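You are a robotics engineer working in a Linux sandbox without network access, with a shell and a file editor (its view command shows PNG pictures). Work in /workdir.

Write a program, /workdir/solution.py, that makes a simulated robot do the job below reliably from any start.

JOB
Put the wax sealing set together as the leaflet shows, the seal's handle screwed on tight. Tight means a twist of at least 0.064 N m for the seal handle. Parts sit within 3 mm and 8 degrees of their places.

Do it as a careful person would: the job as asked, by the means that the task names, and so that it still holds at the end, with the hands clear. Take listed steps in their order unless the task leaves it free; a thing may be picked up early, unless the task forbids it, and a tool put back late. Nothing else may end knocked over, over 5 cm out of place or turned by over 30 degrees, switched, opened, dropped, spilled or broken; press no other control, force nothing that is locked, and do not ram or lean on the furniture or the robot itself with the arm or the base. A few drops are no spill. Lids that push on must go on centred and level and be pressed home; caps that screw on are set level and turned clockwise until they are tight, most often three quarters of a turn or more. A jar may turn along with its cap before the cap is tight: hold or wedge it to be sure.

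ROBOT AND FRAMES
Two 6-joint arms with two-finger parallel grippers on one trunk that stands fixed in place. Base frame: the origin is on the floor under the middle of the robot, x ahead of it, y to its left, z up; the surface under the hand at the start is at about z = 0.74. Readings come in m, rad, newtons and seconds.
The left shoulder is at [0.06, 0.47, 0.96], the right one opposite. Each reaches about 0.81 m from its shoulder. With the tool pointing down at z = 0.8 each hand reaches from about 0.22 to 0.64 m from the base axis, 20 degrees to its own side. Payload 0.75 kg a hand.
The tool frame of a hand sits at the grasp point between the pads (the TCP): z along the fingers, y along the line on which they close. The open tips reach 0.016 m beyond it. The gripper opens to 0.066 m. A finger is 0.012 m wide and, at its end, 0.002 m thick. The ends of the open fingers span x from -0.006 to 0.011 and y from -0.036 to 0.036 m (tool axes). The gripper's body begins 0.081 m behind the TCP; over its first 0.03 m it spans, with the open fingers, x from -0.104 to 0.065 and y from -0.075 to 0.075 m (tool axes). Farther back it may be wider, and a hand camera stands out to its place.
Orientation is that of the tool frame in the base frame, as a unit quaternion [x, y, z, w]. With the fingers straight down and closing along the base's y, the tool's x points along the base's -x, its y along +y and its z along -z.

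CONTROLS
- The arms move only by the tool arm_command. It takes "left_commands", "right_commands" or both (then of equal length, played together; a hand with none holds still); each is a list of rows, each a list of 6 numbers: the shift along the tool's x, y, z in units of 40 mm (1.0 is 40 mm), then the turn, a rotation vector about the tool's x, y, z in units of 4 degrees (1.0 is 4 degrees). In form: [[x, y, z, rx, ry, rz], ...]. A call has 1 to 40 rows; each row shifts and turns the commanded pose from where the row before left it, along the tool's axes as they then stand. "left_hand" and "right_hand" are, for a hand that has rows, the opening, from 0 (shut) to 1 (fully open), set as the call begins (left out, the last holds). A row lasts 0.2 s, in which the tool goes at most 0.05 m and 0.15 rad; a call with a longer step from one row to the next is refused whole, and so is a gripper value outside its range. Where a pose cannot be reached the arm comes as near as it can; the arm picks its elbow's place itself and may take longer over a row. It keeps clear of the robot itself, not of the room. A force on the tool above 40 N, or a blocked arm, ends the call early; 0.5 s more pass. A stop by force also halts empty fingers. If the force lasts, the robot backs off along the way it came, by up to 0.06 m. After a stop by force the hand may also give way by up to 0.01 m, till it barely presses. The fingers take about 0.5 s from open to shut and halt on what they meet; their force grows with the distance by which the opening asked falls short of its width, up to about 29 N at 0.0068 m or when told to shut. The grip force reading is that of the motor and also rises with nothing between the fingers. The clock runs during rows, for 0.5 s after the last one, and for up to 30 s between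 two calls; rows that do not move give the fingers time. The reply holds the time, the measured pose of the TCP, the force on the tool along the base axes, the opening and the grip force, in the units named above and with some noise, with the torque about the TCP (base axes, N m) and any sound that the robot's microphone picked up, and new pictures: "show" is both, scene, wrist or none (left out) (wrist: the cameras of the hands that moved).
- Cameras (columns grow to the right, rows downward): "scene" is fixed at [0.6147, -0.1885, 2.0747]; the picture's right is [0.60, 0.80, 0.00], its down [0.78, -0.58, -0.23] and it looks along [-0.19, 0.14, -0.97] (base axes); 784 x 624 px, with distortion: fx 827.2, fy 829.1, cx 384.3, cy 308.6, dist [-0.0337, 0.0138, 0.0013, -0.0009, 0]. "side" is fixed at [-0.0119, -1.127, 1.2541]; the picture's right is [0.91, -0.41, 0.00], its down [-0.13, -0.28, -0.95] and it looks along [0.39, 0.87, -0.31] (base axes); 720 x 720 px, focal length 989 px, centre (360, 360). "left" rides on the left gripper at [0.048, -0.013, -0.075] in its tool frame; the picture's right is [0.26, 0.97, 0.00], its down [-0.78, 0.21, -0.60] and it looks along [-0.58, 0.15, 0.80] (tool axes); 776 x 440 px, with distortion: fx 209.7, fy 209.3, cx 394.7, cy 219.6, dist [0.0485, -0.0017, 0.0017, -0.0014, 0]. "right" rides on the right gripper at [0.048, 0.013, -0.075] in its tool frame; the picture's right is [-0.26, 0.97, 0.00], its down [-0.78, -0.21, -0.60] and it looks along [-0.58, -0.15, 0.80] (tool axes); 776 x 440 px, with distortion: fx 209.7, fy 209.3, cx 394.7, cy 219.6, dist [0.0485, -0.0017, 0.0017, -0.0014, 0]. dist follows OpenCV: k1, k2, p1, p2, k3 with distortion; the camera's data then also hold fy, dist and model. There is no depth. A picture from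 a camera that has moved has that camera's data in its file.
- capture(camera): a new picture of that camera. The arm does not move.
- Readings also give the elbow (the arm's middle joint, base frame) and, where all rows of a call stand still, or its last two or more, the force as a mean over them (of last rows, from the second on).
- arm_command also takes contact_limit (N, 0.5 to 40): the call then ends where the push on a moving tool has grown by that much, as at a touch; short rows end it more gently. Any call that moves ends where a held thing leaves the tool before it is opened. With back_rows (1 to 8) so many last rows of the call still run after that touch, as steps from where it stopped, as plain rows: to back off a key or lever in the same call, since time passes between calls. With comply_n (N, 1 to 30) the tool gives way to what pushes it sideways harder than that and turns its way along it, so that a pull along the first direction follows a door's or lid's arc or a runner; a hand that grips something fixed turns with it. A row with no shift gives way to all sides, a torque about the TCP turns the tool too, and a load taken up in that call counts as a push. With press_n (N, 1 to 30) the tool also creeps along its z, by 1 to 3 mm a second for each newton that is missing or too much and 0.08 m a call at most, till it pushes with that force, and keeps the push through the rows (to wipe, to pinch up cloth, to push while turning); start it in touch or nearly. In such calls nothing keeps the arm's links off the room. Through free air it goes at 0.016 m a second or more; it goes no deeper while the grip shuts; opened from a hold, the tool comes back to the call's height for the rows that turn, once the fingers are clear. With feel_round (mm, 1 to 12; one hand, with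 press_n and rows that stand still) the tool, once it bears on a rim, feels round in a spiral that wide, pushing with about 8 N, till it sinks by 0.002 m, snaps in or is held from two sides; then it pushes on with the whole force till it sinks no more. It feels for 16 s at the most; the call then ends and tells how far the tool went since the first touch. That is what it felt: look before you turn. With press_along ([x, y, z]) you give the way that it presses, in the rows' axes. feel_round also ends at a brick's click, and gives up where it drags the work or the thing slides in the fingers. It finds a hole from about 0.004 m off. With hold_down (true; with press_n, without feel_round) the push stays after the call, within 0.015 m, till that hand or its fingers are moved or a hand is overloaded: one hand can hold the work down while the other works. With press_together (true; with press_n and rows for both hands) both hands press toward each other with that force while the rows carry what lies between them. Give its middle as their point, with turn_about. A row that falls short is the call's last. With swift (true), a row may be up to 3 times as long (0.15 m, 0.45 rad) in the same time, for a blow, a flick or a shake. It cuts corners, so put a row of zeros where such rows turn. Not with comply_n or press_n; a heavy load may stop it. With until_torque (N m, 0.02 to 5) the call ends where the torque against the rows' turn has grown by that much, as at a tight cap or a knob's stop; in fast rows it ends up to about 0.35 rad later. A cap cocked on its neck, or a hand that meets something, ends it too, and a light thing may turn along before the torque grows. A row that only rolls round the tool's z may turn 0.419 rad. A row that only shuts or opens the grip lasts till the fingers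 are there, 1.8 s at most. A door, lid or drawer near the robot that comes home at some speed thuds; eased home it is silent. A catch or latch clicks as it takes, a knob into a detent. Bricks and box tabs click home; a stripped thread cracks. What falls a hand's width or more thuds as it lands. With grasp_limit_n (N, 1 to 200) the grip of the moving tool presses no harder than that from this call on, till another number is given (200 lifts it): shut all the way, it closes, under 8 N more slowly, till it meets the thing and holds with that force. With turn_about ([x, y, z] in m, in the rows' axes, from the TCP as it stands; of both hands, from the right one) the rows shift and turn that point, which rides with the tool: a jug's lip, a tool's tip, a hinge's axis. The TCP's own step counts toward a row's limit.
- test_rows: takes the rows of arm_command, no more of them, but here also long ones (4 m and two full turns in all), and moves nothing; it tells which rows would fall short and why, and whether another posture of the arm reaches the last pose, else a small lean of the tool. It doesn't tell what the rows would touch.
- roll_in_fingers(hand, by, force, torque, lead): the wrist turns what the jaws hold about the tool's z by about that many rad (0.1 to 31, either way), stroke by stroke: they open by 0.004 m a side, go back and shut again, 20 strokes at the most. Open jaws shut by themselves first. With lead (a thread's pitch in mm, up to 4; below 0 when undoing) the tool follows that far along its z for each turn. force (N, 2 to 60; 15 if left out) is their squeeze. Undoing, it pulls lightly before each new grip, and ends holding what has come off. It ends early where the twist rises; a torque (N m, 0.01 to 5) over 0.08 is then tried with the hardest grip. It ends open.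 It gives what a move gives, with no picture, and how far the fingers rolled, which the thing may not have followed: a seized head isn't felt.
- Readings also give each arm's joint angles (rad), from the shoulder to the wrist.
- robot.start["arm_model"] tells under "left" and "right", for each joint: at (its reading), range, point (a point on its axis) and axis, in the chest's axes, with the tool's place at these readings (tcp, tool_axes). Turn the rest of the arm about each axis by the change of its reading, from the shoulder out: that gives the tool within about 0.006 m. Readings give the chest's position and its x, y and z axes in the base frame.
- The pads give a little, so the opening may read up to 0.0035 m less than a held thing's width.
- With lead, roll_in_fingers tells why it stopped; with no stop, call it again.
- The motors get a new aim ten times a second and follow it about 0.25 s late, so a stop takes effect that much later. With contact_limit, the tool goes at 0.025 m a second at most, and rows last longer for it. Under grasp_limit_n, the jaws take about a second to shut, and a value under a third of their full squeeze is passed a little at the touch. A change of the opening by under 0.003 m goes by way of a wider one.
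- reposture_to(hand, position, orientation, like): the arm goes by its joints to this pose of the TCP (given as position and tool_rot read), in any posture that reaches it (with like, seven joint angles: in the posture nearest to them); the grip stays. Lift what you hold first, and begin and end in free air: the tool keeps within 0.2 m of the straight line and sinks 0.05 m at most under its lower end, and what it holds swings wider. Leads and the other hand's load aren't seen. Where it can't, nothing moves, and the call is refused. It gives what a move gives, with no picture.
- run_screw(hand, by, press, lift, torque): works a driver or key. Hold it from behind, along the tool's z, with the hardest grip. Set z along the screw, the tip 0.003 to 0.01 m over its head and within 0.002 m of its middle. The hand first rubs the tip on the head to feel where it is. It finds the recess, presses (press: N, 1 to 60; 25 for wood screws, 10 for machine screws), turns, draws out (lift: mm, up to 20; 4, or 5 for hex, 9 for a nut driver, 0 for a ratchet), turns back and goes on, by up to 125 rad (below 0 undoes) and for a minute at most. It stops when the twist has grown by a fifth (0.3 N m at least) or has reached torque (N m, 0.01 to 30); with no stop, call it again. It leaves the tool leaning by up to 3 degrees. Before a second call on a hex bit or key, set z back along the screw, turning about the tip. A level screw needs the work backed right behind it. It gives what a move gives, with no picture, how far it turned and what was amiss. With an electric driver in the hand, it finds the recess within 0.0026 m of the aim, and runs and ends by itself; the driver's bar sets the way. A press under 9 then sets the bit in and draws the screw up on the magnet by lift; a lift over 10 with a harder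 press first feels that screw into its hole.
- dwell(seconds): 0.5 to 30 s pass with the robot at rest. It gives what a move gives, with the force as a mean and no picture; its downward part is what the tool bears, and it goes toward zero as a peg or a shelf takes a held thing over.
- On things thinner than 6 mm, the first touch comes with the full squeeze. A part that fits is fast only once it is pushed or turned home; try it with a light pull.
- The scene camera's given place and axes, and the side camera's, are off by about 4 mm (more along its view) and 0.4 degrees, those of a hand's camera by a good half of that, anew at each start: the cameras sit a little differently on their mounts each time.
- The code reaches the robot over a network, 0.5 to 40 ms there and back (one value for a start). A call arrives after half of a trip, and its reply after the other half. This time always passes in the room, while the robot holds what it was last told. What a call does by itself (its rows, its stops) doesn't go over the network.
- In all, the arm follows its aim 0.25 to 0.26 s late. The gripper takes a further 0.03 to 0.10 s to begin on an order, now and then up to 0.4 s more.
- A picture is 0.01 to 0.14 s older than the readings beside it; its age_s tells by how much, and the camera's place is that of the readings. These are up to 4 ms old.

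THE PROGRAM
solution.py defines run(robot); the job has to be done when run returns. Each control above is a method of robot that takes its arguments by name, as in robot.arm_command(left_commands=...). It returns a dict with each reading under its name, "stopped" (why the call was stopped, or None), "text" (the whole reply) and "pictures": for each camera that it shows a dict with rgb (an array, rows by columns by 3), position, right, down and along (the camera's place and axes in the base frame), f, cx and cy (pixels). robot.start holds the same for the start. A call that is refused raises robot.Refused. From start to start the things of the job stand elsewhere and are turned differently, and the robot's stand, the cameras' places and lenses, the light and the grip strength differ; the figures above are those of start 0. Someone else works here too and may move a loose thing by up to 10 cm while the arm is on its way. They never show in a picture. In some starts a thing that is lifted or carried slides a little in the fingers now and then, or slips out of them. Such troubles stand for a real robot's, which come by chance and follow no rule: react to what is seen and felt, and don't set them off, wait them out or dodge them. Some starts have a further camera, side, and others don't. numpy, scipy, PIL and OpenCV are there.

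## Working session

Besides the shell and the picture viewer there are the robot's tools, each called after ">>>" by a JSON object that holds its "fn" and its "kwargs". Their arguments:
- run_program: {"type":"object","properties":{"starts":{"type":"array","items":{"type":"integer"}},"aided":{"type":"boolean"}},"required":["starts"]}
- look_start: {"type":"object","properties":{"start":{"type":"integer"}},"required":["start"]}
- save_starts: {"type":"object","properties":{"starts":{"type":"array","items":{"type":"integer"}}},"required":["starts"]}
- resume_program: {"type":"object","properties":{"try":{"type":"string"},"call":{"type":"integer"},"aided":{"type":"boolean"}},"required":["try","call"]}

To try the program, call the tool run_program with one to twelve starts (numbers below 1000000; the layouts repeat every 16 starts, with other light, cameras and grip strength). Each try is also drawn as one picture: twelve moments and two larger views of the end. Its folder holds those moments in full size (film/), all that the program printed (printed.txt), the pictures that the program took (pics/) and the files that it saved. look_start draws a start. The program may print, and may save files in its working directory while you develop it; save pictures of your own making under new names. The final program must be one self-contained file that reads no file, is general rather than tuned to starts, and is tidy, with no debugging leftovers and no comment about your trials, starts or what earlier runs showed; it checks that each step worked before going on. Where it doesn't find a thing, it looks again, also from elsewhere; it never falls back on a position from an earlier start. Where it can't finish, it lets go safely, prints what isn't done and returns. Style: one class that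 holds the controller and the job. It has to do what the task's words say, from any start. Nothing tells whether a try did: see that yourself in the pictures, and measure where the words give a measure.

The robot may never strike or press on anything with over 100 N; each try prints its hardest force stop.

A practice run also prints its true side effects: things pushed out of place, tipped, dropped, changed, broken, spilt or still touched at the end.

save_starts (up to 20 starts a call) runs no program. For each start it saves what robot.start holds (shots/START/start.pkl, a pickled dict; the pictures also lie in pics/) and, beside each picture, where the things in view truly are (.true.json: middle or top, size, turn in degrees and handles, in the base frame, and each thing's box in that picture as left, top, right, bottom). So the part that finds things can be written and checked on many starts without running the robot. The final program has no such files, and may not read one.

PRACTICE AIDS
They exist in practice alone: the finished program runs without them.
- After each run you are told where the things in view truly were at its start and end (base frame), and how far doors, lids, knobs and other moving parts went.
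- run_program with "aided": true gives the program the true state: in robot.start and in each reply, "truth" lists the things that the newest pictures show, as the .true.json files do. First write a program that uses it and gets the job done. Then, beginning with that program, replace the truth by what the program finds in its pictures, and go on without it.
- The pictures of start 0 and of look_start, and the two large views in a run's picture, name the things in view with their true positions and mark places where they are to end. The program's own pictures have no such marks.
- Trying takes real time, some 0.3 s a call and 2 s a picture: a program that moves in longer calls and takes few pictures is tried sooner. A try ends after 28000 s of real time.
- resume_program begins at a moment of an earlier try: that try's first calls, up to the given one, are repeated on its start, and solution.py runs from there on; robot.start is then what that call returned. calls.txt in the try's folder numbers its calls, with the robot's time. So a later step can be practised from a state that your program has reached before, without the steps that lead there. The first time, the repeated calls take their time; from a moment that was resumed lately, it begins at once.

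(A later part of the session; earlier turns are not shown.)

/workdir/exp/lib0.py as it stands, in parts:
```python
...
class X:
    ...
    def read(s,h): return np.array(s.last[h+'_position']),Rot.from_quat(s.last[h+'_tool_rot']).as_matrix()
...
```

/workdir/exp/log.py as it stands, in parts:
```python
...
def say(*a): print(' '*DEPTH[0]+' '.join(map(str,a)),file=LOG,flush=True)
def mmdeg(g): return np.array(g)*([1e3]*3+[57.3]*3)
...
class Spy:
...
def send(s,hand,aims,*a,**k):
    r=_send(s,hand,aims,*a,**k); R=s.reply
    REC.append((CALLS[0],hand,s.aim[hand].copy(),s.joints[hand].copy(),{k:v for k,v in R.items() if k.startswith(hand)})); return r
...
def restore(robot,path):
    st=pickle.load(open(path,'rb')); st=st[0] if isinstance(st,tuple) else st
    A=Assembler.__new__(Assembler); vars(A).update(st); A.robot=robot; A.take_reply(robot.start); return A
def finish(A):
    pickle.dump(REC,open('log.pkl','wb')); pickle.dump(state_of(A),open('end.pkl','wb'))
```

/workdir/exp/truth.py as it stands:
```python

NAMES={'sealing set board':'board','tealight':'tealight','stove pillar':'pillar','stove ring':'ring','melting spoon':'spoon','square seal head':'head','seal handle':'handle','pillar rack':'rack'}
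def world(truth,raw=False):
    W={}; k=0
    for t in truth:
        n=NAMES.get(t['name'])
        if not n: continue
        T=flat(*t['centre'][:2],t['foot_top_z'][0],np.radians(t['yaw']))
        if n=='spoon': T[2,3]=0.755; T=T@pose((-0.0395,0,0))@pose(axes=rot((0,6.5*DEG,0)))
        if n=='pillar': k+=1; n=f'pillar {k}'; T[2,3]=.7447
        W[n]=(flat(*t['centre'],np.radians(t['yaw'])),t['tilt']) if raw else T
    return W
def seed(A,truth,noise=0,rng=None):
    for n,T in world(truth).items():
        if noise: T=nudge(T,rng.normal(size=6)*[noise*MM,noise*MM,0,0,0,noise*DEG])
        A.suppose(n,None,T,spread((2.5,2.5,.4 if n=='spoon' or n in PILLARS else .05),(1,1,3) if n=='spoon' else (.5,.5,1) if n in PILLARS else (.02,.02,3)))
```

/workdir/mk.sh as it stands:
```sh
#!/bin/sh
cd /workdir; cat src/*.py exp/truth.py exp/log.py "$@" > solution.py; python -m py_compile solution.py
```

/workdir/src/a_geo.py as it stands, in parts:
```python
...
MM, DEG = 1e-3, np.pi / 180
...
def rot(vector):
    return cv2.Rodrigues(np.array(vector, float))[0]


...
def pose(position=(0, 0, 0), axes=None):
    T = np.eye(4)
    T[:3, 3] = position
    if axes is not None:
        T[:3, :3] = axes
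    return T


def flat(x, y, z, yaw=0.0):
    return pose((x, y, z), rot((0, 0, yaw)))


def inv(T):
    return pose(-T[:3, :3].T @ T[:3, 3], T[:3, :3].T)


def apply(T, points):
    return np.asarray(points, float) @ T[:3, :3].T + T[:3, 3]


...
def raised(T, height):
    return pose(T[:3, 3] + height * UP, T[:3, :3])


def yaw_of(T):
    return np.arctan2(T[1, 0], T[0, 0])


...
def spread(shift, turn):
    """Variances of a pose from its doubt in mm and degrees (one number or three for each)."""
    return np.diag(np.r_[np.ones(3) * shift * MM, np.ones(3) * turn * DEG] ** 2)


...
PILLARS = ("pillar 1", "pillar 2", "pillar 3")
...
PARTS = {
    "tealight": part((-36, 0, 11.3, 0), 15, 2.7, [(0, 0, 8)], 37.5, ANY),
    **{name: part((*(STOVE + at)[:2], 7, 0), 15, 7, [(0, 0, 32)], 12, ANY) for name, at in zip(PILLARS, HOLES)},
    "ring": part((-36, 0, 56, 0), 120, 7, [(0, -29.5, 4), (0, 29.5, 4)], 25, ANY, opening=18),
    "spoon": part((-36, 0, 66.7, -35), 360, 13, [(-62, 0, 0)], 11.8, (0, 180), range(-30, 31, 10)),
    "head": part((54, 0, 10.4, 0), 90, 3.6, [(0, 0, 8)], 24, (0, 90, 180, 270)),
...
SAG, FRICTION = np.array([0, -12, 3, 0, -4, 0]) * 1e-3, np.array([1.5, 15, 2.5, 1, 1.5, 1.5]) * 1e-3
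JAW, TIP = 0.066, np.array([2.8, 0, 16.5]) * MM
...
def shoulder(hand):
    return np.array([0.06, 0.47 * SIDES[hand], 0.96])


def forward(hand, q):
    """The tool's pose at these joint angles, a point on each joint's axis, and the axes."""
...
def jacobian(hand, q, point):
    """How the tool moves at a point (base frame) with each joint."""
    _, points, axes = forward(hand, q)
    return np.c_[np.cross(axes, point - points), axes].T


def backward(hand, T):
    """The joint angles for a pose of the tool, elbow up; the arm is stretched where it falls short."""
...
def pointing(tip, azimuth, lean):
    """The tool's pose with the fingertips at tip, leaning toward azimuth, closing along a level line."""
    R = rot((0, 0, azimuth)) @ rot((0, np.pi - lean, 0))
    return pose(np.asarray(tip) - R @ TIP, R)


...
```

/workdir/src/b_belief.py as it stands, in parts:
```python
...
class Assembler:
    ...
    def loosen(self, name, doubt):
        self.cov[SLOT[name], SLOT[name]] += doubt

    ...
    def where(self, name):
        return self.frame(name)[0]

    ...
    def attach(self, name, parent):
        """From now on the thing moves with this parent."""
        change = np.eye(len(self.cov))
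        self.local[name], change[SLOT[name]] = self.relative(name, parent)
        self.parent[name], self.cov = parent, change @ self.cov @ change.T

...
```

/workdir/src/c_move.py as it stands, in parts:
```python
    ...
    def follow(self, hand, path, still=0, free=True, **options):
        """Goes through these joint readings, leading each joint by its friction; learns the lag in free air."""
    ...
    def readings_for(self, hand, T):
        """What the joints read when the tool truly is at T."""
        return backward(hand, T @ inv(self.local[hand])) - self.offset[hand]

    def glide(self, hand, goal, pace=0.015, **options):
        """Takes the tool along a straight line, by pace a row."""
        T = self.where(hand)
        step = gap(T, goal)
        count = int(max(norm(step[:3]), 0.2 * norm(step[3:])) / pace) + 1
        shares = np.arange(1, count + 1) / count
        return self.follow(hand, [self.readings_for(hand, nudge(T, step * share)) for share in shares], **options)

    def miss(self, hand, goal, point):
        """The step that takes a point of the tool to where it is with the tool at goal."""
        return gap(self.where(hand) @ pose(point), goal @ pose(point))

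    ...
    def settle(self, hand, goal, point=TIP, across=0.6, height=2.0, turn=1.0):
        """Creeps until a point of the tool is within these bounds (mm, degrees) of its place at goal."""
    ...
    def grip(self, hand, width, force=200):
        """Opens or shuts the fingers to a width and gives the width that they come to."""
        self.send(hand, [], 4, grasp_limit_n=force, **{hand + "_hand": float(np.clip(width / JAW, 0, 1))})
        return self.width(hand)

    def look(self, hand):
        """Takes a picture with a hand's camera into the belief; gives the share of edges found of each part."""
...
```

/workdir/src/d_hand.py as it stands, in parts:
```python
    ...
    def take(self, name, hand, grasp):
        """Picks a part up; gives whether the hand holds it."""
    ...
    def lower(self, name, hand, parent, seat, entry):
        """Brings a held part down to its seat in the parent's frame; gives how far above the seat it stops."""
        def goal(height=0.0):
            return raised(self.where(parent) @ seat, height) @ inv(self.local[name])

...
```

View /workdir/runs/012_start1/film.png

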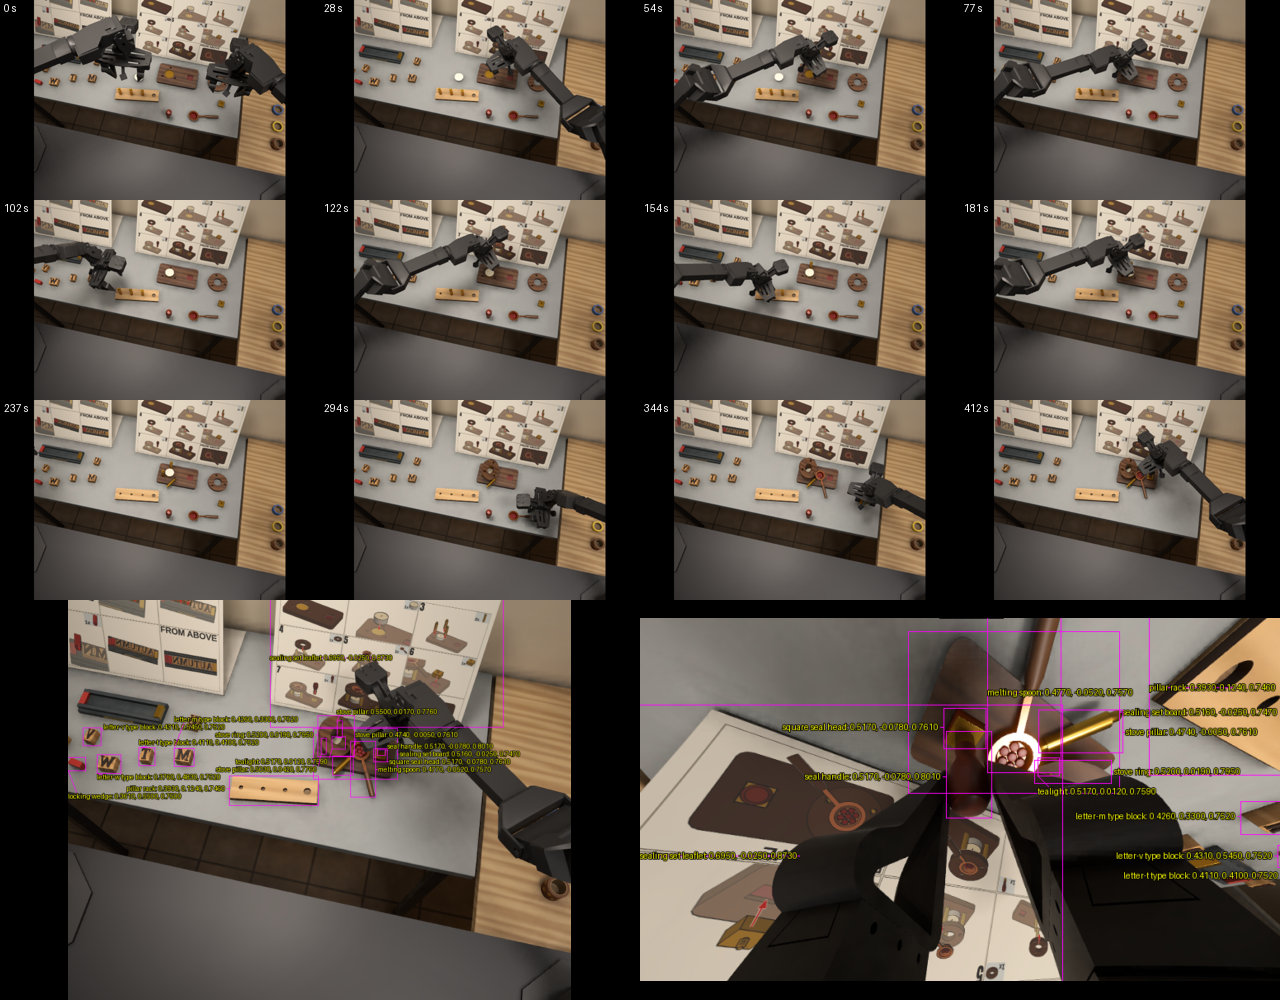

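```bash
cd /workdir && cat runs/012_start1/log.txt; cat runs/012_start1/printed.txt
```

```text
P1 #1 ri/252:0.16 bo/222:0.86 he/138:0.87 sp/75:0.16 ha/52:0.79 pi3/37:0.19 te/30:0.17 pi1/31:0.42
>plan handle [331.1 -21.2 740.1] ..  #1
<plan cost=0.1142 hand=right grasp=[-1.2 -0.7 56.9] index=7
lean 10.000000000000028
>take handle right [-1.2 -0.7 56.9]  #1
 P2 #4 ra/278:0.96 bo/162:0.95 ha/115:0.85 sp/38:0.34 he/36:0.81
 P3 #6 ra/226:0.95 bo/131:0.89 ha/118:0.93 he/39:0.77 sp/33:0.36
 P4 #8 ra/232:0.97 ha/226:0.90 bo/116:0.84 he/46:0.57
 >settle right [330.5 -22.4 797. ] across=0.8 height=1.3 #8
  c [ 0.5 -0.4 -5.1] went [ 0.5 -1.3 -5.3] e [-3.4 14.4 -7.7  5.7 -1.8 -4.6] F [-1.9 -2.   3. ]
  c [ 0.2  0.5 -1.3] went [-0.3 -1.  -3.6] e [  0.2  11.6 -10.4   5.2  -0.8  -3.1] F [-5.3 -7.   2. ]
  c [0.4 1.1 1.2] went [ 0.1  0.2 -0. ] e [  0.7  11.5 -12.    4.6   2.   -1.7] F [-4.7 -7.3  3.2]
  c [0.3 1.  1.2] went [ 0.1  0.1 -0. ] e [  1.3  11.2 -14.1   3.9   2.5  -0.1] F [-5.1 -8.4  1.3]
  c [0.3 0.9 1.2] went [0.7 1.3 1. ] e [  1.9  11.4 -13.5   3.1   4.7   1.5] F [-6.7 -9.   0.8]
 <settle True
 P5 #14 ha/231:0.89 ra/227:0.97 bo/115:0.69 he/46:0.59
 >grip right 0  #14
 <grip 0.0226
 P6 #16 ha/161:0.90 bo/124:0.72 ra/119:0.92 he/46:0.67 sp/33:0.33
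   held handle in hand [ 8.2  0.8 55.8] axis [-10.1  -1.1] sd [0.2 0.2 0.4 0.6 0.2 3.2] on board [  -4.5 -187.1    0.4] [0.2 1.4] 126.1
   truth-belief [0.4 0.2 0.6] tilt 1 yaw 127
 P7 #18 ha/160:0.93 bo/124:0.89 ra/90:0.96 he/44:0.70 sp/26:0.42!17
   held handle in hand [ 8.2  1.  55.6] axis [-10.   -1.2] sd [0.2 0.2 0.4 0.7 0.2 3.8] on board [  -3.8 -187.8   22.8] [0.  1.6] 126.2
   truth-belief [ 0.7 -0.2  0.2] tilt 1 yaw 127
<take True
>lower handle right board [54.   0.  22.4] 0.0086  #18
 P8 #22 bo/190:0.79 ha/159:0.87 ra/147:0.67 sp/91:0.14 ri/86:0.15 he/69:0.83 pi3/29:0.28
   held handle in hand [ 8.4  1.  55. ] axis [-9.9 -1.2] sd [0.2 0.2 0.4 0.7 0.2 4. ] on board [53.6  0.9 57.1] [ 0.4 -0.3] 104.4
   truth-belief [ 0.2  0.3 -1.1] tilt 1 yaw 106
 P9 #24 bo/180:0.83 ha/159:0.91 ra/122:0.66 sp/82:0.20 he/64:0.69 ri/51:0.08 pi3/28:0.32
   held handle in hand [ 8.4  0.9 55.1] axis [-9.9 -1.2] sd [0.2 0.2 0.3 0.7 0.2 4. ] on board [53.6  1.5 40.6] [ 0.  -0.1] 104.7
   truth-belief [ 0.4  0.5 -0.6] tilt 0 yaw 106
 >settle right [516.5 -79.4 829.8] [ 8.4  0.9 55.1]  #24
  c [-1.  -0.3 -4.6] went [-1.  -0.8 -5.2] e [ 2.7 13.4 -4.2  1.2 -0.7 -7.8] F [-1.  -2.2  2.7]
 <settle True
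 P10 #26 bo/176:0.82 ha/159:0.92 ra/117:0.70 sp/82:0.17 he/52:0.81 ri/42:0.12 pi3/28:0.32
   held handle in hand [ 8.3  0.9 55.1] axis [-9.9 -1.1] sd [0.2 0.2 0.3 0.7 0.2 4. ] on board [54.8  0.6 35.6] [-0.4  0.2] 104.9
   truth-belief [ 0.5  0.3 -0.6] tilt 0 yaw 107
 c [-0.4  0.5 -2.6] went [-1.6 -0.1 -4.5] e [ 2.   8.7 -0.7  1.3 -6.7 -4.7] F [-7.9 -7.   1.4]
 c [0.7 0.6 0. ] went [-0.2  1.4 -0.3] e [-1.5 10.2 -2.8 -2.7 -4.8  1.1] F [-0.3 -0.5  3.2]
 c [ 0.9 -0.4  0. ] went [ 0.7 -0.8 -0.7] e [-0.   9.3 -2.7 -6.7 -5.7  3.2] F [-10.1  -7.4  -0.1]
 c [ 0.4  0.1 -2. ] went [ 1.6  0.9 -1.2] e [ 3.   8.9 -0.  -5.8 -2.9  1.5] F [2.4 2.5 1.9]
 P11 #31 bo/174:0.82 ha/159:0.92 ra/114:0.74 sp/76:0.21 he/50:0.44 pi3/27:0.41 ri/26:0.08
   held handle in hand [ 8.4  0.9 55.3] axis [-10.1  -1.1] sd [0.2 0.2 0.3 0.7 0.2 4. ] on board [53.8  0.8 28.5] [-0.2  0.3] 105.0
   truth-belief [ 0.3  0.1 -0.5] tilt 0 yaw 107
 c [-0.5 -0.1 -5.7] went [ 0.5  2.1 -0.6] e [ 0.3 14.7  3.9 -3.3 -4.5 -2. ] F [-7.4 -6.9  3.4]
 c [-0.9 -1.6 -5.2] went [ 0.3  0.3 -0.2] e [-3.1 19.1  7.8 -2.4 -6.1 -4.8] F [ 3.2  5.1 12.7]
 c [-1.1 -1.8 -5.1] went [1.  0.6 0. ] e [-4.5 23.7 11.1  0.  -3.  -7.1] F [ 6.5  5.9 14.7]
 c [-1.8 -2.3 -5.1] went [-0.   0.1  0. ] e [-4.9 27.3 16.7 -1.4 -3.9 -6.8] F [ 6.2  5.3 15.6]
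 c [-1.8 -2.3 -5.1] went [-1.1 -1.  -0.5] e [-5.7 37.5  7.9 -1.1  2.9 -7.9] F [-4.2 -3.1 15.2]
 P12 #37 bo/173:0.86 ha/159:0.71 ra/111:0.72 sp/76:0.20 he/49:0.37 pi3/27:0.22 ri/28:0.07
   held handle in hand [ 8.5  0.6 55.2] axis [-10.4  -1. ] sd [0.2 0.2 0.3 0.7 0.2 3.9] on board [52.   1.8 27.4] [ 0.1 -0.4] 105.0
   truth-belief [ 0.9 -0.6  0.6] tilt 1 yaw 107
<lower 0.005044
```

```bash
cd /workdir && cat > exp/e8.py <<'EOF'

STIFF=np.array([43,265,227,10,37,10.])
def pushed(A,hand,path,push,still=0,**o):
    aims,last=[],A.joints[hand]
    for q in path:
        A.way[hand]=np.where(np.abs(q-last)>2e-4,np.sign(q-last),A.way[hand])
        aims.append(q+A.lag[hand]+FRICTION*A.way[hand]-push*jacobian(hand,q,apply(forward(hand,q)[0],TIP))[2]/STIFF); last=q
    return A.send(hand,aims,still,**o)
def report(A,hand,tag):
    R=A.reply; B=inv(A.where('board'))@A.where('handle'); T=A.where(hand)
    say(tag,'on board',B[:3,3]*1e3,np.degrees(B[:2,2]),f'{np.degrees(yaw_of(B)):.1f}','e',(A.aim[hand]-A.joints[hand])*1e3,'F',np.array(R[hand+'_contact_force']),'T',np.array(R[hand+'_ft_torque'])*1e3,'Tz %.0f'%(np.array(R[hand+'_ft_torque'])@forward(hand,A.joints[hand])[0][:3,2]*1e3),'w',R[hand+'_grip_width'],R[hand+'_grasp_force'])
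def run(robot):
    robot=Spy(robot); A=restore(robot,'/workdir/runs/011_start1/p088.pkl')
    try:
        for n in ('ring','spoon',*PILLARS,'tealight'): del A.local[n]
        A.look('right')
        name='handle'; k=PARTS[name]; hand='right'
        grasp=pointing((0,0,.049),0,10*DEG)@pose(TIP-[0,0,.008])
        az=lambda p: np.arctan2(*(p-shoulder(hand))[1::-1])
        p=A.where(name)[:3,3]; g=pose(axes=rot((0,0,az(p)-yaw_of(A.where(name)))))@grasp
        A.take(name,hand,g)
        a0=az(A.where('head')[:3,3]); D=50*DEG
        seat=flat(.054,0,.028,a0+D-yaw_of(A.where('board'))-(az(p)-yaw_of(A.where(name))*0)+0)
        held=inv(A.local[name]); gaz=np.arctan2(-held[1,0],-held[0,0])
        seat=flat(.054,0,.028,a0+D-yaw_of(A.where('board'))-gaz)
        A.lower(name,hand,'board',seat,.003)
        report(A,hand,'down')
        for stroke in range(8):
            A.lag[hand]=A.lag[hand] if stroke else SAG+[0,.015,0,0,0,0]
            H=A.where(name); H=flat(*apply(A.where('board'),(.054,0,0))[:2],H[2,3],yaw_of(H)); back=inv(A.local[name])
            for i in range(4):
                path=[A.readings_for(hand,H@flat(0,0,0,-(i+j/4)*D/2)@back) for j in range(1,5)]
                pushed(A,hand,path,4,3); report(A,hand,f's{stroke}.{i}')
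            A.loosen(name,spread(.3,(1,1,5))); A.loosen('board',spread((1,1,0),(0,0,1))); A.look(hand); report(A,hand,'seen')
            A.attach(name,'board'); A.grip(hand,.040); A.loosen(name,spread(1,2)); A.look(hand); report(A,hand,'open')
            say('board yaw',np.degrees(yaw_of(A.where('board'))),'head',A.local['head'][:3,3]*1e3)
            H=A.where(name); goal=lambda a: flat(*H[:3,3],a)@grasp
            A.follow(hand,[A.readings_for(hand,goal(a0+a)) for a in np.linspace(-D,D,12)],1)
            A.look(hand); H=A.where(name); A.settle(hand,goal(a0+D),np.array([0,0,.008]),across=.7)
            A.attach(name,hand); A.grip(hand,0,10); report(A,hand,'shut')
        A.attach(name,'board'); A.grip(hand,.040)
    finally: finish(A)
EOF
./mk.sh exp/e8.py && echo ok
```

```text
ok
```

>>> {"fn": "resume_program", "kwargs": {"try": "011_start1", "call": 297, "aided": true}}

```text
start 1: the program ran to its end; ended at 579 s after 144 calls; force stops 0; side effects: none; picture: runs/013_start1/film.png
truly, at the start (base frame, m): sealing set board middle [0.516, -0.025, 0.747], turned -90.0 degrees; tealight middle [0.474, 0.135, 0.747], turned -58.0 degrees; stove pillar middle [0.384, 0.191, 0.773], turned -81.0 degrees; stove pillar middle [0.391, 0.146, 0.773], turned -81.0 degrees; stove pillar middle [0.398, 0.1, 0.773], turned -81.0 degrees; stove ring middle [0.525, -0.198, 0.745], turned -72.0 degrees; melting spoon middle [0.358, -0.158, 0.748], turned -80.0 degrees; square seal head middle [0.429, -0.224, 0.75], turned 173.0 degrees; seal handle middle [0.33, -0.021, 0.773], turned 37.0 degrees; pillar rack middle [0.394, 0.123, 0.746], turned -81.0 degrees; daisy washi roll middle [0.379, -0.454, 0.747], turned -90.0 degrees;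 maple washi roll middle [0.306, -0.454, 0.755], turned -90.0 degrees; letter-m type block middle [0.426, 0.33, 0.752], turned -87.0 degrees; starry washi roll middle [0.452, -0.454, 0.747], turned -90.0 degrees; sealing set leaflet middle [0.695, -0.025, 0.873], turned -90.0 degrees; letter-u type block middle [0.511, 0.335, 0.752], turned -94.0 degrees
truly, at the end (base frame, m): sealing set board middle [0.516, -0.025, 0.747], turned -90.0 degrees; tealight middle [0.517, 0.012, 0.759], turned -60.0 degrees; stove pillar middle [0.547, 0.011, 0.775], turned -33.0 degrees; stove pillar middle [0.501, 0.038, 0.775], turned -79.0 degrees; stove pillar middle [0.473, -0.005, 0.761], turned -126.0 degrees; stove ring middle [0.516, 0.009, 0.792], turned -76.0 degrees; melting spoon middle [0.477, -0.053, 0.757], turned -155.0 degrees; square seal head middle [0.516, -0.079, 0.761], turned -92.0 degrees; seal handle middle [0.516, -0.079, 0.799], turned 7.0 degrees; sealing set leaflet middle [0.695, -0.025, 0.873], turned -90.0 degrees; pillar rack middle [0.393, 0.124, 0.746], turned -82.0 degrees; letter-w type block middle [0.376, 0.483, 0.752], turned -86.0 degrees; locking wedge middle [0.361, 0.55, 0.75], turned -10.0 degrees; letter-t type block middle [0.411, 0.41, 0.752], turned -85.0 degrees; letter-v type block middle [0.431, 0.545, 0.752], turned -95.0 degrees; letter-m type block middle [0.426, 0.33, 0.752], turned -87.0 degrees
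```

```bash
cd /workdir && sed -n '/>lower/,$p' runs/013_start1/log.txt | grep -v '^ *c \[' | grep -v 'held handle\|settle\|grip' | cut -c1-210
```

```text
>lower handle right board [54.  0. 28.] 0.003  #15
 P8 #18 bo/240:0.84 ha/158:0.89 he/71:0.82
   truth-belief [ 0.4 -0.6  0.8] tilt 1 yaw 160
 P9 #20 bo/230:0.85 ha/159:0.87 he/65:0.68
   truth-belief [ 0.5 -0.2  0.7] tilt 0 yaw 160
 P10 #24 bo/226:0.80 ha/158:0.83 he/48:0.94
   truth-belief [ 0.3 -0.8  0.4] tilt 0 yaw 159
 P11 #35 bo/226:0.77 ha/158:0.82 he/48:0.92
   truth-belief [0.  0.7 0.2] tilt 0 yaw 159
 P12 #41 bo/224:0.78 ha/159:0.85 he/49:0.80
   truth-belief [-0.1  0.3  1.2] tilt 0 yaw 160
<lower -0.00117
down on board [54.2  0.7 26.8] [-0.2  0. ] 158.0 e [ -3.7  -2.9  15.6   1.2 -21.8  -1.2] F [-17.7 -11.5   1.5] T [100. -90. -60.] Tz 47 w 0.0223 33.2
s0.0 on board [54.3  0.1 26.5] [-0.2  0.2] 133.2 e [ 1.5 -7.2 18.2 -3.4 -8.7  3.9] F [13.7 10.6  7.2] T [-220.  200.   40.] Tz -31 w 0.0223 32.8
s0.1 on board [54.1  0.1 26.5] [-0.   0.4] 108.2 e [  3.5  -9.4  23.   -3.3 -12.1   7.2] F [12.6  9.3  5.9] T [-130.  260.  -10.] Tz 16 w 0.0223 32.7
s0.2 on board [54.   0.4 26.8] [0.1 0.2] 82.9 e [ 2.7 24.7 10.7  4.9 -2.1  0.4] F [-8.7 -9.2  7.8] T [ 310. -140.   40.] Tz 12 w 0.0223 32.9
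s0.3 on board [53.8  0.3 26.7] [0.4 0.5] 57.9 e [ 5.9 21.9 16.8  0.9 -7.1  6.9] F [-4.4 -6.1  9.9] T [  90. -180.   80.] Tz -55 w 0.0223 32.6
P13 #46 bo/299:0.59 ha/159:0.77 he/51:0.76
  truth-belief [ 0.1 -0.1  0.2] tilt 0 yaw 62
seen on board [53.9 -0.1 26.8] [-0.   0.5] 59.0 e [ 6.8 23.1 13.9  1.4 -5.7  9.1] F [-4.4 -6.1  9.9] T [  90. -180.   80.] Tz -55 w 0.0223 32.6
P14 #48 bo/307:0.58 ha/230:0.78 he/52:0.71
open on board [54.  -0.1 27. ] [0.  0.1] 58.5 e [ 6.8 23.6  9.   0.1 -2.1  8.6] F [8.8 8.3 1.1] T [-200.  170.  -50.] Tz 7 w 0.0399 0.0
board yaw -89.84397135463585 head [54.3 -0.   9.9]
P15 #50 bo/300:0.72 ha/231:0.80 he/48:0.88
shut on board [53.4  0.4 28.5] [ 0.4 -0.1] 55.8 e [ -1.9 -34.2  10.5   0.8  -7.2  -3.7] F [2.7 3.6 0.4] T [  70. -230.  -40.] Tz 3 w 0.023 8.5
s1.0 on board [55.6 -1.  28. ] [-0.2  0. ] 30.9 e [  0.7 -25.7  10.6  -0.3  -6.1  -1.1] F [13.8 11.5  0.1] T [-90. 250.  70.] Tz -41 w 0.023 8.5
s1.1 on board [55.2 -1.  28. ] [0.2 0.5] 5.7 e [  3.9 -30.   19.5  -4.7 -12.    1.9] F [ 3.2  2.7 -0.3] T [ 210. -180.   30.] Tz -21 w 0.023 9.2
s1.2 on board [54.5 -1.9 28.5] [0.3 0.6] -19.1 e [ 3.6  3.1 10.3 -2.9 -7.   4.2] F [-4.4 -4.7  2.4] T [20. 20.  0.] Tz 4 w 0.023 8.3
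s1.3 on board [54.1 -3.2 28.3] [0.4 0.6] -43.9 e [ 2.   8.2 -0.   1.4 -2.3  5.9] F [-12.6 -12.3   0.6] T [ 240. -150.   30.] Tz 15 w 0.023 8.1
P16 #61 bo/311:0.57 ha/165:0.74!17 he/51:0.59
  truth-belief [ 0.   0.9 -0.2] tilt 3 yaw -36
seen on board [53.8 -1.6 28.2] [ 0.2 -2.2] -45.7 e [ 2.7  7.7  1.8  1.4 -3.2  7.8] F [-12.6 -12.3   0.6] T [ 240. -150.   30.] Tz 15 w 0.023 8.1
P17 #63 bo/315:0.56 ha/231:0.81 he/52:0.54
open on board [53.9 -0.1 27.1] [0.  0.1] -45.0 e [ 3.3  6.6 -0.5  1.7  0.3  8.3] F [7.5 8.1 1.7] T [-220.  190.  -40.] Tz -3 w 0.0397 0.0
board yaw -89.91093143853905 head [54.3  0.   9.9]
P18 #65 bo/295:0.70 ha/229:0.73 he/49:0.69
shut on board [54.3  0.2 26.3] [-0. -0.] -45.4 e [ -3.3  -1.5  12.8   3.  -11.6  -4.4] F [-0.3  0.3  2.6] T [-90. 160.  30.] Tz -5 w 0.023 8.1
s2.0 on board [56.8 -0.3 25.7] [-0.2 -0.1] -70.4 e [  2.2 -14.    6.2  -2.5  -4.6   3. ] F [-2.1 -1.2  0. ] T [ 250. -210.   20.] Tz -30 w 0.0229 8.0
s2.1 on board [55.5 -0.5 25.4] [-0.   0.3] -95.5 e [  2.7 -22.1  21.2  -3.1 -14.    2.1] F [ 3.1  1.8 -1.1] T [ 250. -170.  -10.] Tz 26 w 0.0229 7.8
s2.2 on board [55.  -0.6 25.2] [0.2 0.2] -120.4 e [ 2.5 13.4  4.4  1.6  0.6  2.9] F [-11.4 -11.3   3.2] T [ 250. -190.   40.] Tz -4 w 0.0229 7.9
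s2.3 on board [54.9 -1.4 24.9] [0.3 0.3] -145.5 e [ 2.3 14.5  1.9  4.4 -1.2  1.1] F [-11.8 -12.5   2.7] T [ 270. -160.  100.] Tz -45 w 0.0229 8.2
P19 #79 bo/302:0.55 ha/164:0.82 he/51:0.90
  truth-belief [-0.7 -1.8  3.5] tilt 1 yaw -138
seen on board [54.6  0.8 23.5] [ 0.3 -0. ] -144.5 e [ 3.2 13.1  6.   4.3 -4.6  3.2] F [-11.8 -12.5   2.7] T [ 270. -160.  100.] Tz -45 w 0.0229 8.2
P20 #81 bo/313:0.32 ha/230:0.77 he/52:0.92
open on board [54.5  1.  23.5] [-0.   0.5] -144.0 e [ 3.5 12.9  1.2  3.7  0.8  3. ] F [7.9 7.9 1.4] T [-200.  140.  -30.] Tz -11 w 0.0398 0.1
board yaw -92.44689380552722 head [54.3  0.   9.9]
P21 #83 bo/285:0.59!24 ha/230:0.75!14 he/48:0.90
shut on board [54.   0.3 25.2] [-0.1  0.1] -147.9 e [ 3.1  3.8  4.   1.5 -6.9 -2.3] F [-9.4 -7.   1.2] T [ 120. -110.  -20.] Tz 4 w 0.0225 9.2
s3.0 on board [54.9 -0.7 24.5] [-0.2  0.3] -172.5 e [  4.3 -17.6  13.6  -4.4 -10.9   6.4] F [-0.4 -0.2 -1. ] T [ 170. -150.    0.] Tz -7 w 0.0224 9.1
s3.1 on board [54.2 -0.5 24.3] [0.1 0.5] 162.2 e [  5.7 -19.1  16.   -4.1  -9.5   5.7] F [ 3.3  2.6 -1.7] T [ 230. -220.   20.] Tz -8 w 0.0224 8.2
s3.2 on board [54.  -1.5 24.2] [0.1 0.5] 137.1 e [ 4.3 12.6  7.7  2.5 -6.   2.1] F [-4.8 -4.7  5.2] T [ 70. -10.  20.] Tz -8 w 0.0224 8.4
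s3.3 on board [53.4 -0.9 24.1] [0.3 0.7] 112.0 e [  6.7   7.2  18.2   1.3 -11.8   4.2] F [-11.4 -13.    3.6] T [ 210. -170.   60.] Tz -15 w 0.0224 8.5
P22 #91 bo/306:0.56 ha/158:0.74 he/52:0.65
  truth-belief [ 0.2 -0.4  1. ] tilt 1 yaw 125
seen on board [54.  -0.4 26. ] [-0.2 -0.4] 111.7 e [  7.8   8.3  17.5   1.5 -12.2   5.9] F [-11.4 -13.    3.6] T [ 210. -170.   60.] Tz -15 w 0.0224 8.5
P23 #93 bo/310:0.56 ha/230:0.81 he/52:0.58
open on board [54.  -0.1 26. ] [0.2 0.4] 111.7 e [ 8.5  8.5 15.4  0.9 -9.4  5.8] F [4.8 4.4 0.7] T [-190.   90.  -10.] Tz -27 w 0.0396 0.1
board yaw -90.28497617084469 head [54.3  0.1  9.9]
P24 #95 bo/287:0.71 ha/231:0.74 he/49:0.69
shut on board [53.2  0.3 25.7] [0.4 0.1] 113.1 e [-1.7  5.5  5.1  1.4 -7.7 -0.9] F [-4.3 -2.3  2.7] T [-90.  40. -10.] Tz 16 w 0.0231 8.9
s4.0 on board [54.  -0.4 24.8] [0.  0.3] 88.3 e [  2.2 -18.3  18.4  -5.7 -13.1   2.7] F [12.7 11.8  1.5] T [-170.  310.   40.] Tz -10 w 0.0229 8.3
s4.1 on board [55.6 -1.5 24.8] [-0.1  0.6] 63.2 e [  3.5 -14.5  11.6  -1.8 -13.8   3.6] F [-6.7 -6.9 -2.6] T [ 260. -130.   30.] Tz -8 w 0.0229 8.0
s4.2 on board [54.3 -1.7 23.7] [0.2 0.7] 37.9 e [ 3.5 12.4  9.4 -0.8 -9.3  0. ] F [-11.5 -11.6   3.3] T [ 200. -150.   50.] Tz -21 w 0.0223 9.7
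s4.3 on board [54.2 -0.9 23.5] [0.3 0.7] 13.4 e [ 5.5 12.   9.3  1.  -6.7 11.4] F [-11.5 -11.4   3.2] T [ 260. -170.   90.] Tz -39 w 0.0223 9.6
P25 #101 bo/304:0.59 ha/163:0.72!15 he/52:0.65
  truth-belief [-0.4 -0.6  1.4] tilt 0 yaw 34
seen on board [54.2 -0.1 24.6] [0.4 1.2] 13.6 e [ 6.5 10.8 12.7 -0.7 -9.4 14.2] F [-11.5 -11.4   3.2] T [ 260. -170.   90.] Tz -39 w 0.0223 9.6
P26 #103 bo/309:0.57 ha/232:0.76 he/53:0.55
open on board [54.1 -0.  25.6] [0.1 0.3] 13.1 e [ 7.1 10.5  7.9 -0.5 -4.  14.5] F [8.1 8.4 0.9] T [-220.  150.  -50.] Tz 7 w 0.0392 0.1
board yaw -90.18101180574142 head [54.3  0.1  9.9]
P27 #105 bo/285:0.73 ha/230:0.77 he/48:0.75
shut on board [54.9 -0.2 22.8] [-0.2 -0.1] 7.7 e [ 4.1 -2.1  8.9  0.5 -9.6  2.9] F [-0.4  0.1  2.7] T [-130.  280.   20.] Tz 21 w 0.0229 8.4
s5.0 on board [55.  -0.2 22.1] [-0.3 -0.1] -16.9 e [  5.3 -24.3  29.5  -5.9 -21.3   8. ] F [13.9 10.9  1.7] T [-100.  230.   30.] Tz -5 w 0.0229 8.6
s5.1 on board [55.2 -1.  22. ] [-0.1 -0.2] -42.1 e [  4.4 -15.9  12.1   0.2  -7.6   4.4] F [-1.7 -2.5 -1.1] T [ 150. -250.   40.] Tz -44 w 0.0229 8.2
s5.2 on board [54.6 -1.1 22. ] [-0.   0.2] -67.0 e [  6.    8.1  19.2  -0.5 -14.8   8.2] F [ -9.9 -10.2   3.8] T [ 240. -150.   70.] Tz -35 w 0.0229 8.5
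s5.3 on board [53.9 -1.6 21.8] [0.4 0. ] -92.1 e [ 5.6 17.4  0.1  2.6  0.7  5. ] F [-11.9 -12.4   3.5] T [ 180. -160.   30.] Tz 7 w 0.0229 7.8
P28 #114 bo/310:0.55 ha/165:0.72!27 he/51:0.94
  truth-belief [-1.  -3.1  4.7] tilt 1 yaw -64
seen on board [54.5  0.9 21.3] [0.9 2. ] -90.1 e [ 6.5 17.7 -0.1  1.1  0.4  8.5] F [-11.9 -12.4   3.5] T [ 180. -160.   30.] Tz 6 w 0.0229 7.8
P29 #116 bo/332:0.34 ha/222:0.75 he/52:0.96
open on board [54.4  1.1 22.7] [0.1 0.4] -90.8 e [ 7.  17.5 -5.7  1.5  6.7  8.3] F [ 7.7  7.8 -0.3] T [-200.  140.  -30.] Tz -9 w 0.04 0.1
board yaw -92.34990871065949 head [54.3  0.1  9.9]
P30 #118 bo/291:0.68!22 ha/231:0.74!14 he/49:0.73
shut on board [53.5  0.3 24.3] [0.2 0.4] -92.5 e [ -1.2  -0.9  17.4   1.1 -15.7  -6.7] F [-9.5 -5.5  2. ] T [ 20. -50. -10.] Tz 2 w 0.0231 8.4
s6.0 on board [54.6 -0.1 23.9] [0.1 0.6] -117.1 e [  4.5 -22.7  28.8  -8.1 -19.8   4.8] F [8.7 6.9 1.5] T [40. 60. 50.] Tz -38 w 0.0231 8.4
s6.1 on board [54.2 -0.4 23.5] [0.1 0.6] -142.2 e [  3.6   7.8  21.8  -2.5 -13.8   5. ] F [3.  2.9 6.2] T [-110.  250.   30.] Tz -22 w 0.0231 8.1
s6.2 on board [54.1 -1.1 23.6] [0.1 0.7] -167.3 e [  2.9   8.5  21.3   2.8 -15.    3. ] F [-10.4 -10.6   4.7] T [ 250. -200.   50.] Tz -11 w 0.0231 8.5
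s6.3 on board [53.9 -2.  23.3] [0.6 0.9] 167.7 e [ 5.5 15.8  6.7 -1.5 -5.3  5.8] F [-11.2 -12.    4. ] T [ 260. -160.   90.] Tz -38 w 0.0231 8.5
P31 #125 bo/305:0.61 ha/163:0.71!27 he/51:0.71
  truth-belief [-0.1 -0.5  0.9] tilt 2 yaw -164
seen on board [54.1 -0.9 25.1] [ 0.  -1.2] 167.0 e [  5.6  12.4  13.9   0.  -10.3   6. ] F [-11.2 -12.    4. ] T [ 260. -160.   90.] Tz -38 w 0.0231 8.5
P32 #127 bo/310:0.57 ha/232:0.81 he/52:0.67
open on board [54.1  0.1 24.8] [0.4 0.2] 168.6 e [ 6.8 12.8  7.7 -0.7 -3.6  6.6] F [9.2 7.7 2. ] T [-240.  170.  -10.] Tz -38 w 0.0402 0.0
board yaw -90.52850818736141 head [54.3  0.1 10. ]
P33 #129 bo/285:0.70 ha/233:0.76 he/49:0.86
shut on board [52.8 -0.5 25.4] [0.6 0.1] 167.3 e [ 1.6  4.2  8.4  0.6 -8.6 -3.7] F [-3.5 -3.   1.3] T [50.  0.  0.] Tz 0 w 0.0227 8.7
s7.0 on board [54.8 -0.5 24.6] [0.1 0. ] 142.6 e [  3.3 -14.7  12.2  -3.2  -6.6   4.5] F [14.3 12.7  2.8] T [-50. 290.  70.] Tz -34 w 0.0227 8.6
s7.1 on board [54.8 -0.8 24.6] [0.4 0.5] 117.4 e [  6.7 -17.2  17.2  -7.3 -10.8   5.4] F [ 4.9  1.9 -0.1] T [ 160. -140.   20.] Tz -14 w 0.0227 8.8
s7.2 on board [54.5 -0.9 23.9] [0.2 0.6] 92.5 e [  5.7   6.6  22.6  -0.5 -15.6   7. ] F [-10.9 -10.2   3.7] T [ 230. -190.   50.] Tz -20 w 0.0227 8.7
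s7.3 on board [54.4 -0.8 23.7] [0.3 0.7] 67.8 e [  6.8   6.7  22.1   1.6 -15.   13.4] F [-10.8 -12.2   3.6] T [ 250. -160.   70.] Tz -23 w 0.0227 9.3
P34 #138 bo/306:0.57 ha/162:0.72 he/52:0.83
  truth-belief [-0.2 -0.7  1.5] tilt 1 yaw 97
seen on board [54.2 -0.3 24.5] [0.  0.1] 67.7 e [  7.3   8.1  21.2   2.7 -15.3  14.2] F [-10.8 -12.2   3.6] T [ 250. -160.   70.] Tz -23 w 0.0227 9.3
P35 #140 bo/312:0.59 ha/232:0.72 he/53:0.74
open on board [54.1 -0.2 24.8] [0.3 0.3] 68.2 e [  7.9   8.2  19.4   2.9 -12.3  14.1] F [5.3 4.5 0.2] T [-210.  150.  -10.] Tz -29 w 0.0395 0.1
board yaw -90.4678772570836 head [54.3  0.2 10. ]
P36 #142 bo/286:0.69 ha/231:0.73 he/49:0.86
shut on board [53.5 -0.1 24.9] [0.3 0. ] 68.8 e [ -1.2   6.1   7.3   1.9 -10.8  -3.6] F [-8.8 -5.9  1.6] T [ 10. -40. -20.] Tz 13 w 0.0229 8.0
```

```bash
cd /workdir && python - <<'EOF'
s=open('exp/e8.py').read()
head=s[:s.index('def run')]
open('exp/lib1.py','w').write(head+'''
def truths(robot,tag=''):
    W=world(robot.truth,True)
    say(tag,'TRUTH',*[f'{n} {W[n][0][:3,3]*1e3} yaw {np.degrees(yaw_of(W[n][0])):.0f} tilt {W[n][1]};' for n in('board','head','handle') if n in W])
''')
open('exp/e9.py','w').write('''
def run(robot):
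    robot=Spy(robot); A=restore(robot,'/workdir/runs/011_start1/p088.pkl')
    try:
        for n in ('ring','spoon',*PILLARS,'tealight'): del A.local[n]
        A.look('right')
        name='handle'; k=PARTS[name]; hand='right'
        mk=lambda lean: pointing((0,0,.049),0,lean*DEG)@pose(TIP-[0,0,.008])
        grasp=mk(10)
        az=lambda p: np.arctan2(*(p-shoulder(hand))[1::-1])
        p=A.where(name)[:3,3]; g=pose(axes=rot((0,0,az(p)-yaw_of(A.where(name)))))@grasp
        A.take(name,hand,g)
        a0=az(A.where('head')[:3,3]); D=50*DEG
        held=inv(A.local[name]); gaz=np.arctan2(-held[1,0],-held[0,0])
        seat=flat(.054,0,.028,a0+D-yaw_of(A.where('board'))-gaz)
        A.lower(name,hand,'board',seat,.003)
        A.attach(name,'board'); A.grip(hand,.040); A.loosen(name,spread(1,2)); A.lag[hand]=SAG.copy()
        H=A.where(name); G=flat(*H[:3,3],a0)@mk(1.5)
        A.glide(hand,G,.004); A.look(hand); H=A.where(name); G=flat(*H[:3,3],a0)@mk(1.5); A.settle(hand,G,np.array([0,0,.008]),across=.5); A.look(hand); truths(robot)
        say('q',A.joints[hand]*1e3,'miss',mmdeg(A.miss(hand,G,np.array([0,0,.008]))))
        def roll(to,still=2,**o):
            q=A.aim[hand].copy(); q[5]=to; return A.send(hand,[q],still,**o)
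        for stroke in range(9):
            roll(-2.0); A.attach(name,hand); A.grip(hand,0,10)
            for to in np.linspace(-2,2.5,5)[1:]:
                roll(to,4); report(A,hand,f's{stroke} {to:.1f}')
            A.attach(name,'board'); A.grip(hand,.040); report(A,hand,'open')
            robot.capture(camera=hand); truths(robot)
            q=A.aim[hand].copy(); T=forward(hand,q)[0]; A.send(hand,[backward(hand,raised(T,-.0007))],1)
    finally: finish(A)
''')
EOF
./mk.sh exp/lib1.py exp/e9.py && echo ok
```

```text
ok
```

>>> {"fn": "resume_program", "kwargs": {"try": "011_start1", "call": 297, "aided": true}}

```text
start 1: the program ran to its end; ended at 528 s after 130 calls; force stops 0; side effects: none; picture: runs/014_start1/film.png
truly, at the start (base frame, m): sealing set board middle [0.516, -0.025, 0.747], turned -90.0 degrees; tealight middle [0.474, 0.135, 0.747], turned -58.0 degrees; stove pillar middle [0.384, 0.191, 0.773], turned -81.0 degrees; stove pillar middle [0.391, 0.146, 0.773], turned -81.0 degrees; stove pillar middle [0.398, 0.1, 0.773], turned -81.0 degrees; stove ring middle [0.525, -0.198, 0.745], turned -72.0 degrees; melting spoon middle [0.358, -0.158, 0.748], turned -80.0 degrees; square seal head middle [0.429, -0.224, 0.75], turned 173.0 degrees; seal handle middle [0.33, -0.021, 0.773], turned 37.0 degrees; pillar rack middle [0.394, 0.123, 0.746], turned -81.0 degrees; daisy washi roll middle [0.379, -0.454, 0.747], turned -90.0 degrees; maple washi roll middle [0.306, -0.454, 0.755], turned -90.0 degrees; letter-m type block middle [0.426, 0.33, 0.752], turned -87.0 degrees; starry washi roll middle [0.452, -0.454, 0.747], turned -90.0 degrees; sealing set leaflet middle [0.695, -0.025, 0.873], turned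 -90.0 degrees; letter-u type block middle [0.511, 0.335, 0.752], turned -94.0 degrees
truly, at the end (base frame, m): sealing set board middle [0.516, -0.025, 0.747], turned -90.0 degrees; tealight middle [0.517, 0.012, 0.759], turned -60.0 degrees; stove pillar middle [0.547, 0.011, 0.775], turned -34.0 degrees; stove pillar middle [0.5, 0.038, 0.775], turned -79.0 degrees; stove pillar middle [0.473, -0.005, 0.761], turned -123.0 degrees; stove ring middle [0.516, 0.01, 0.792], turned -78.0 degrees; melting spoon middle [0.477, -0.053, 0.757], turned -155.0 degrees; square seal head middle [0.525, -0.101, 0.765], turned 26.0 degrees; seal handle middle [0.525, -0.101, 0.805], turned 176.0 degrees; sealing set leaflet middle [0.695, -0.025, 0.873], turned -90.0 degrees; pillar rack middle [0.393, 0.124, 0.746], turned -82.0 degrees; letter-w type block middle [0.376, 0.483, 0.752], turned -86.0 degrees; locking wedge middle [0.361, 0.55, 0.75], turned -10.0 degrees; letter-t type block middle [0.411, 0.41, 0.752], turned -85.0 degrees; letter-v type block middle [0.431, 0.545, 0.752], turned -95.0 degrees; letter-m type block middle [0.426, 0.33, 0.752], turned -87.0 degrees
```

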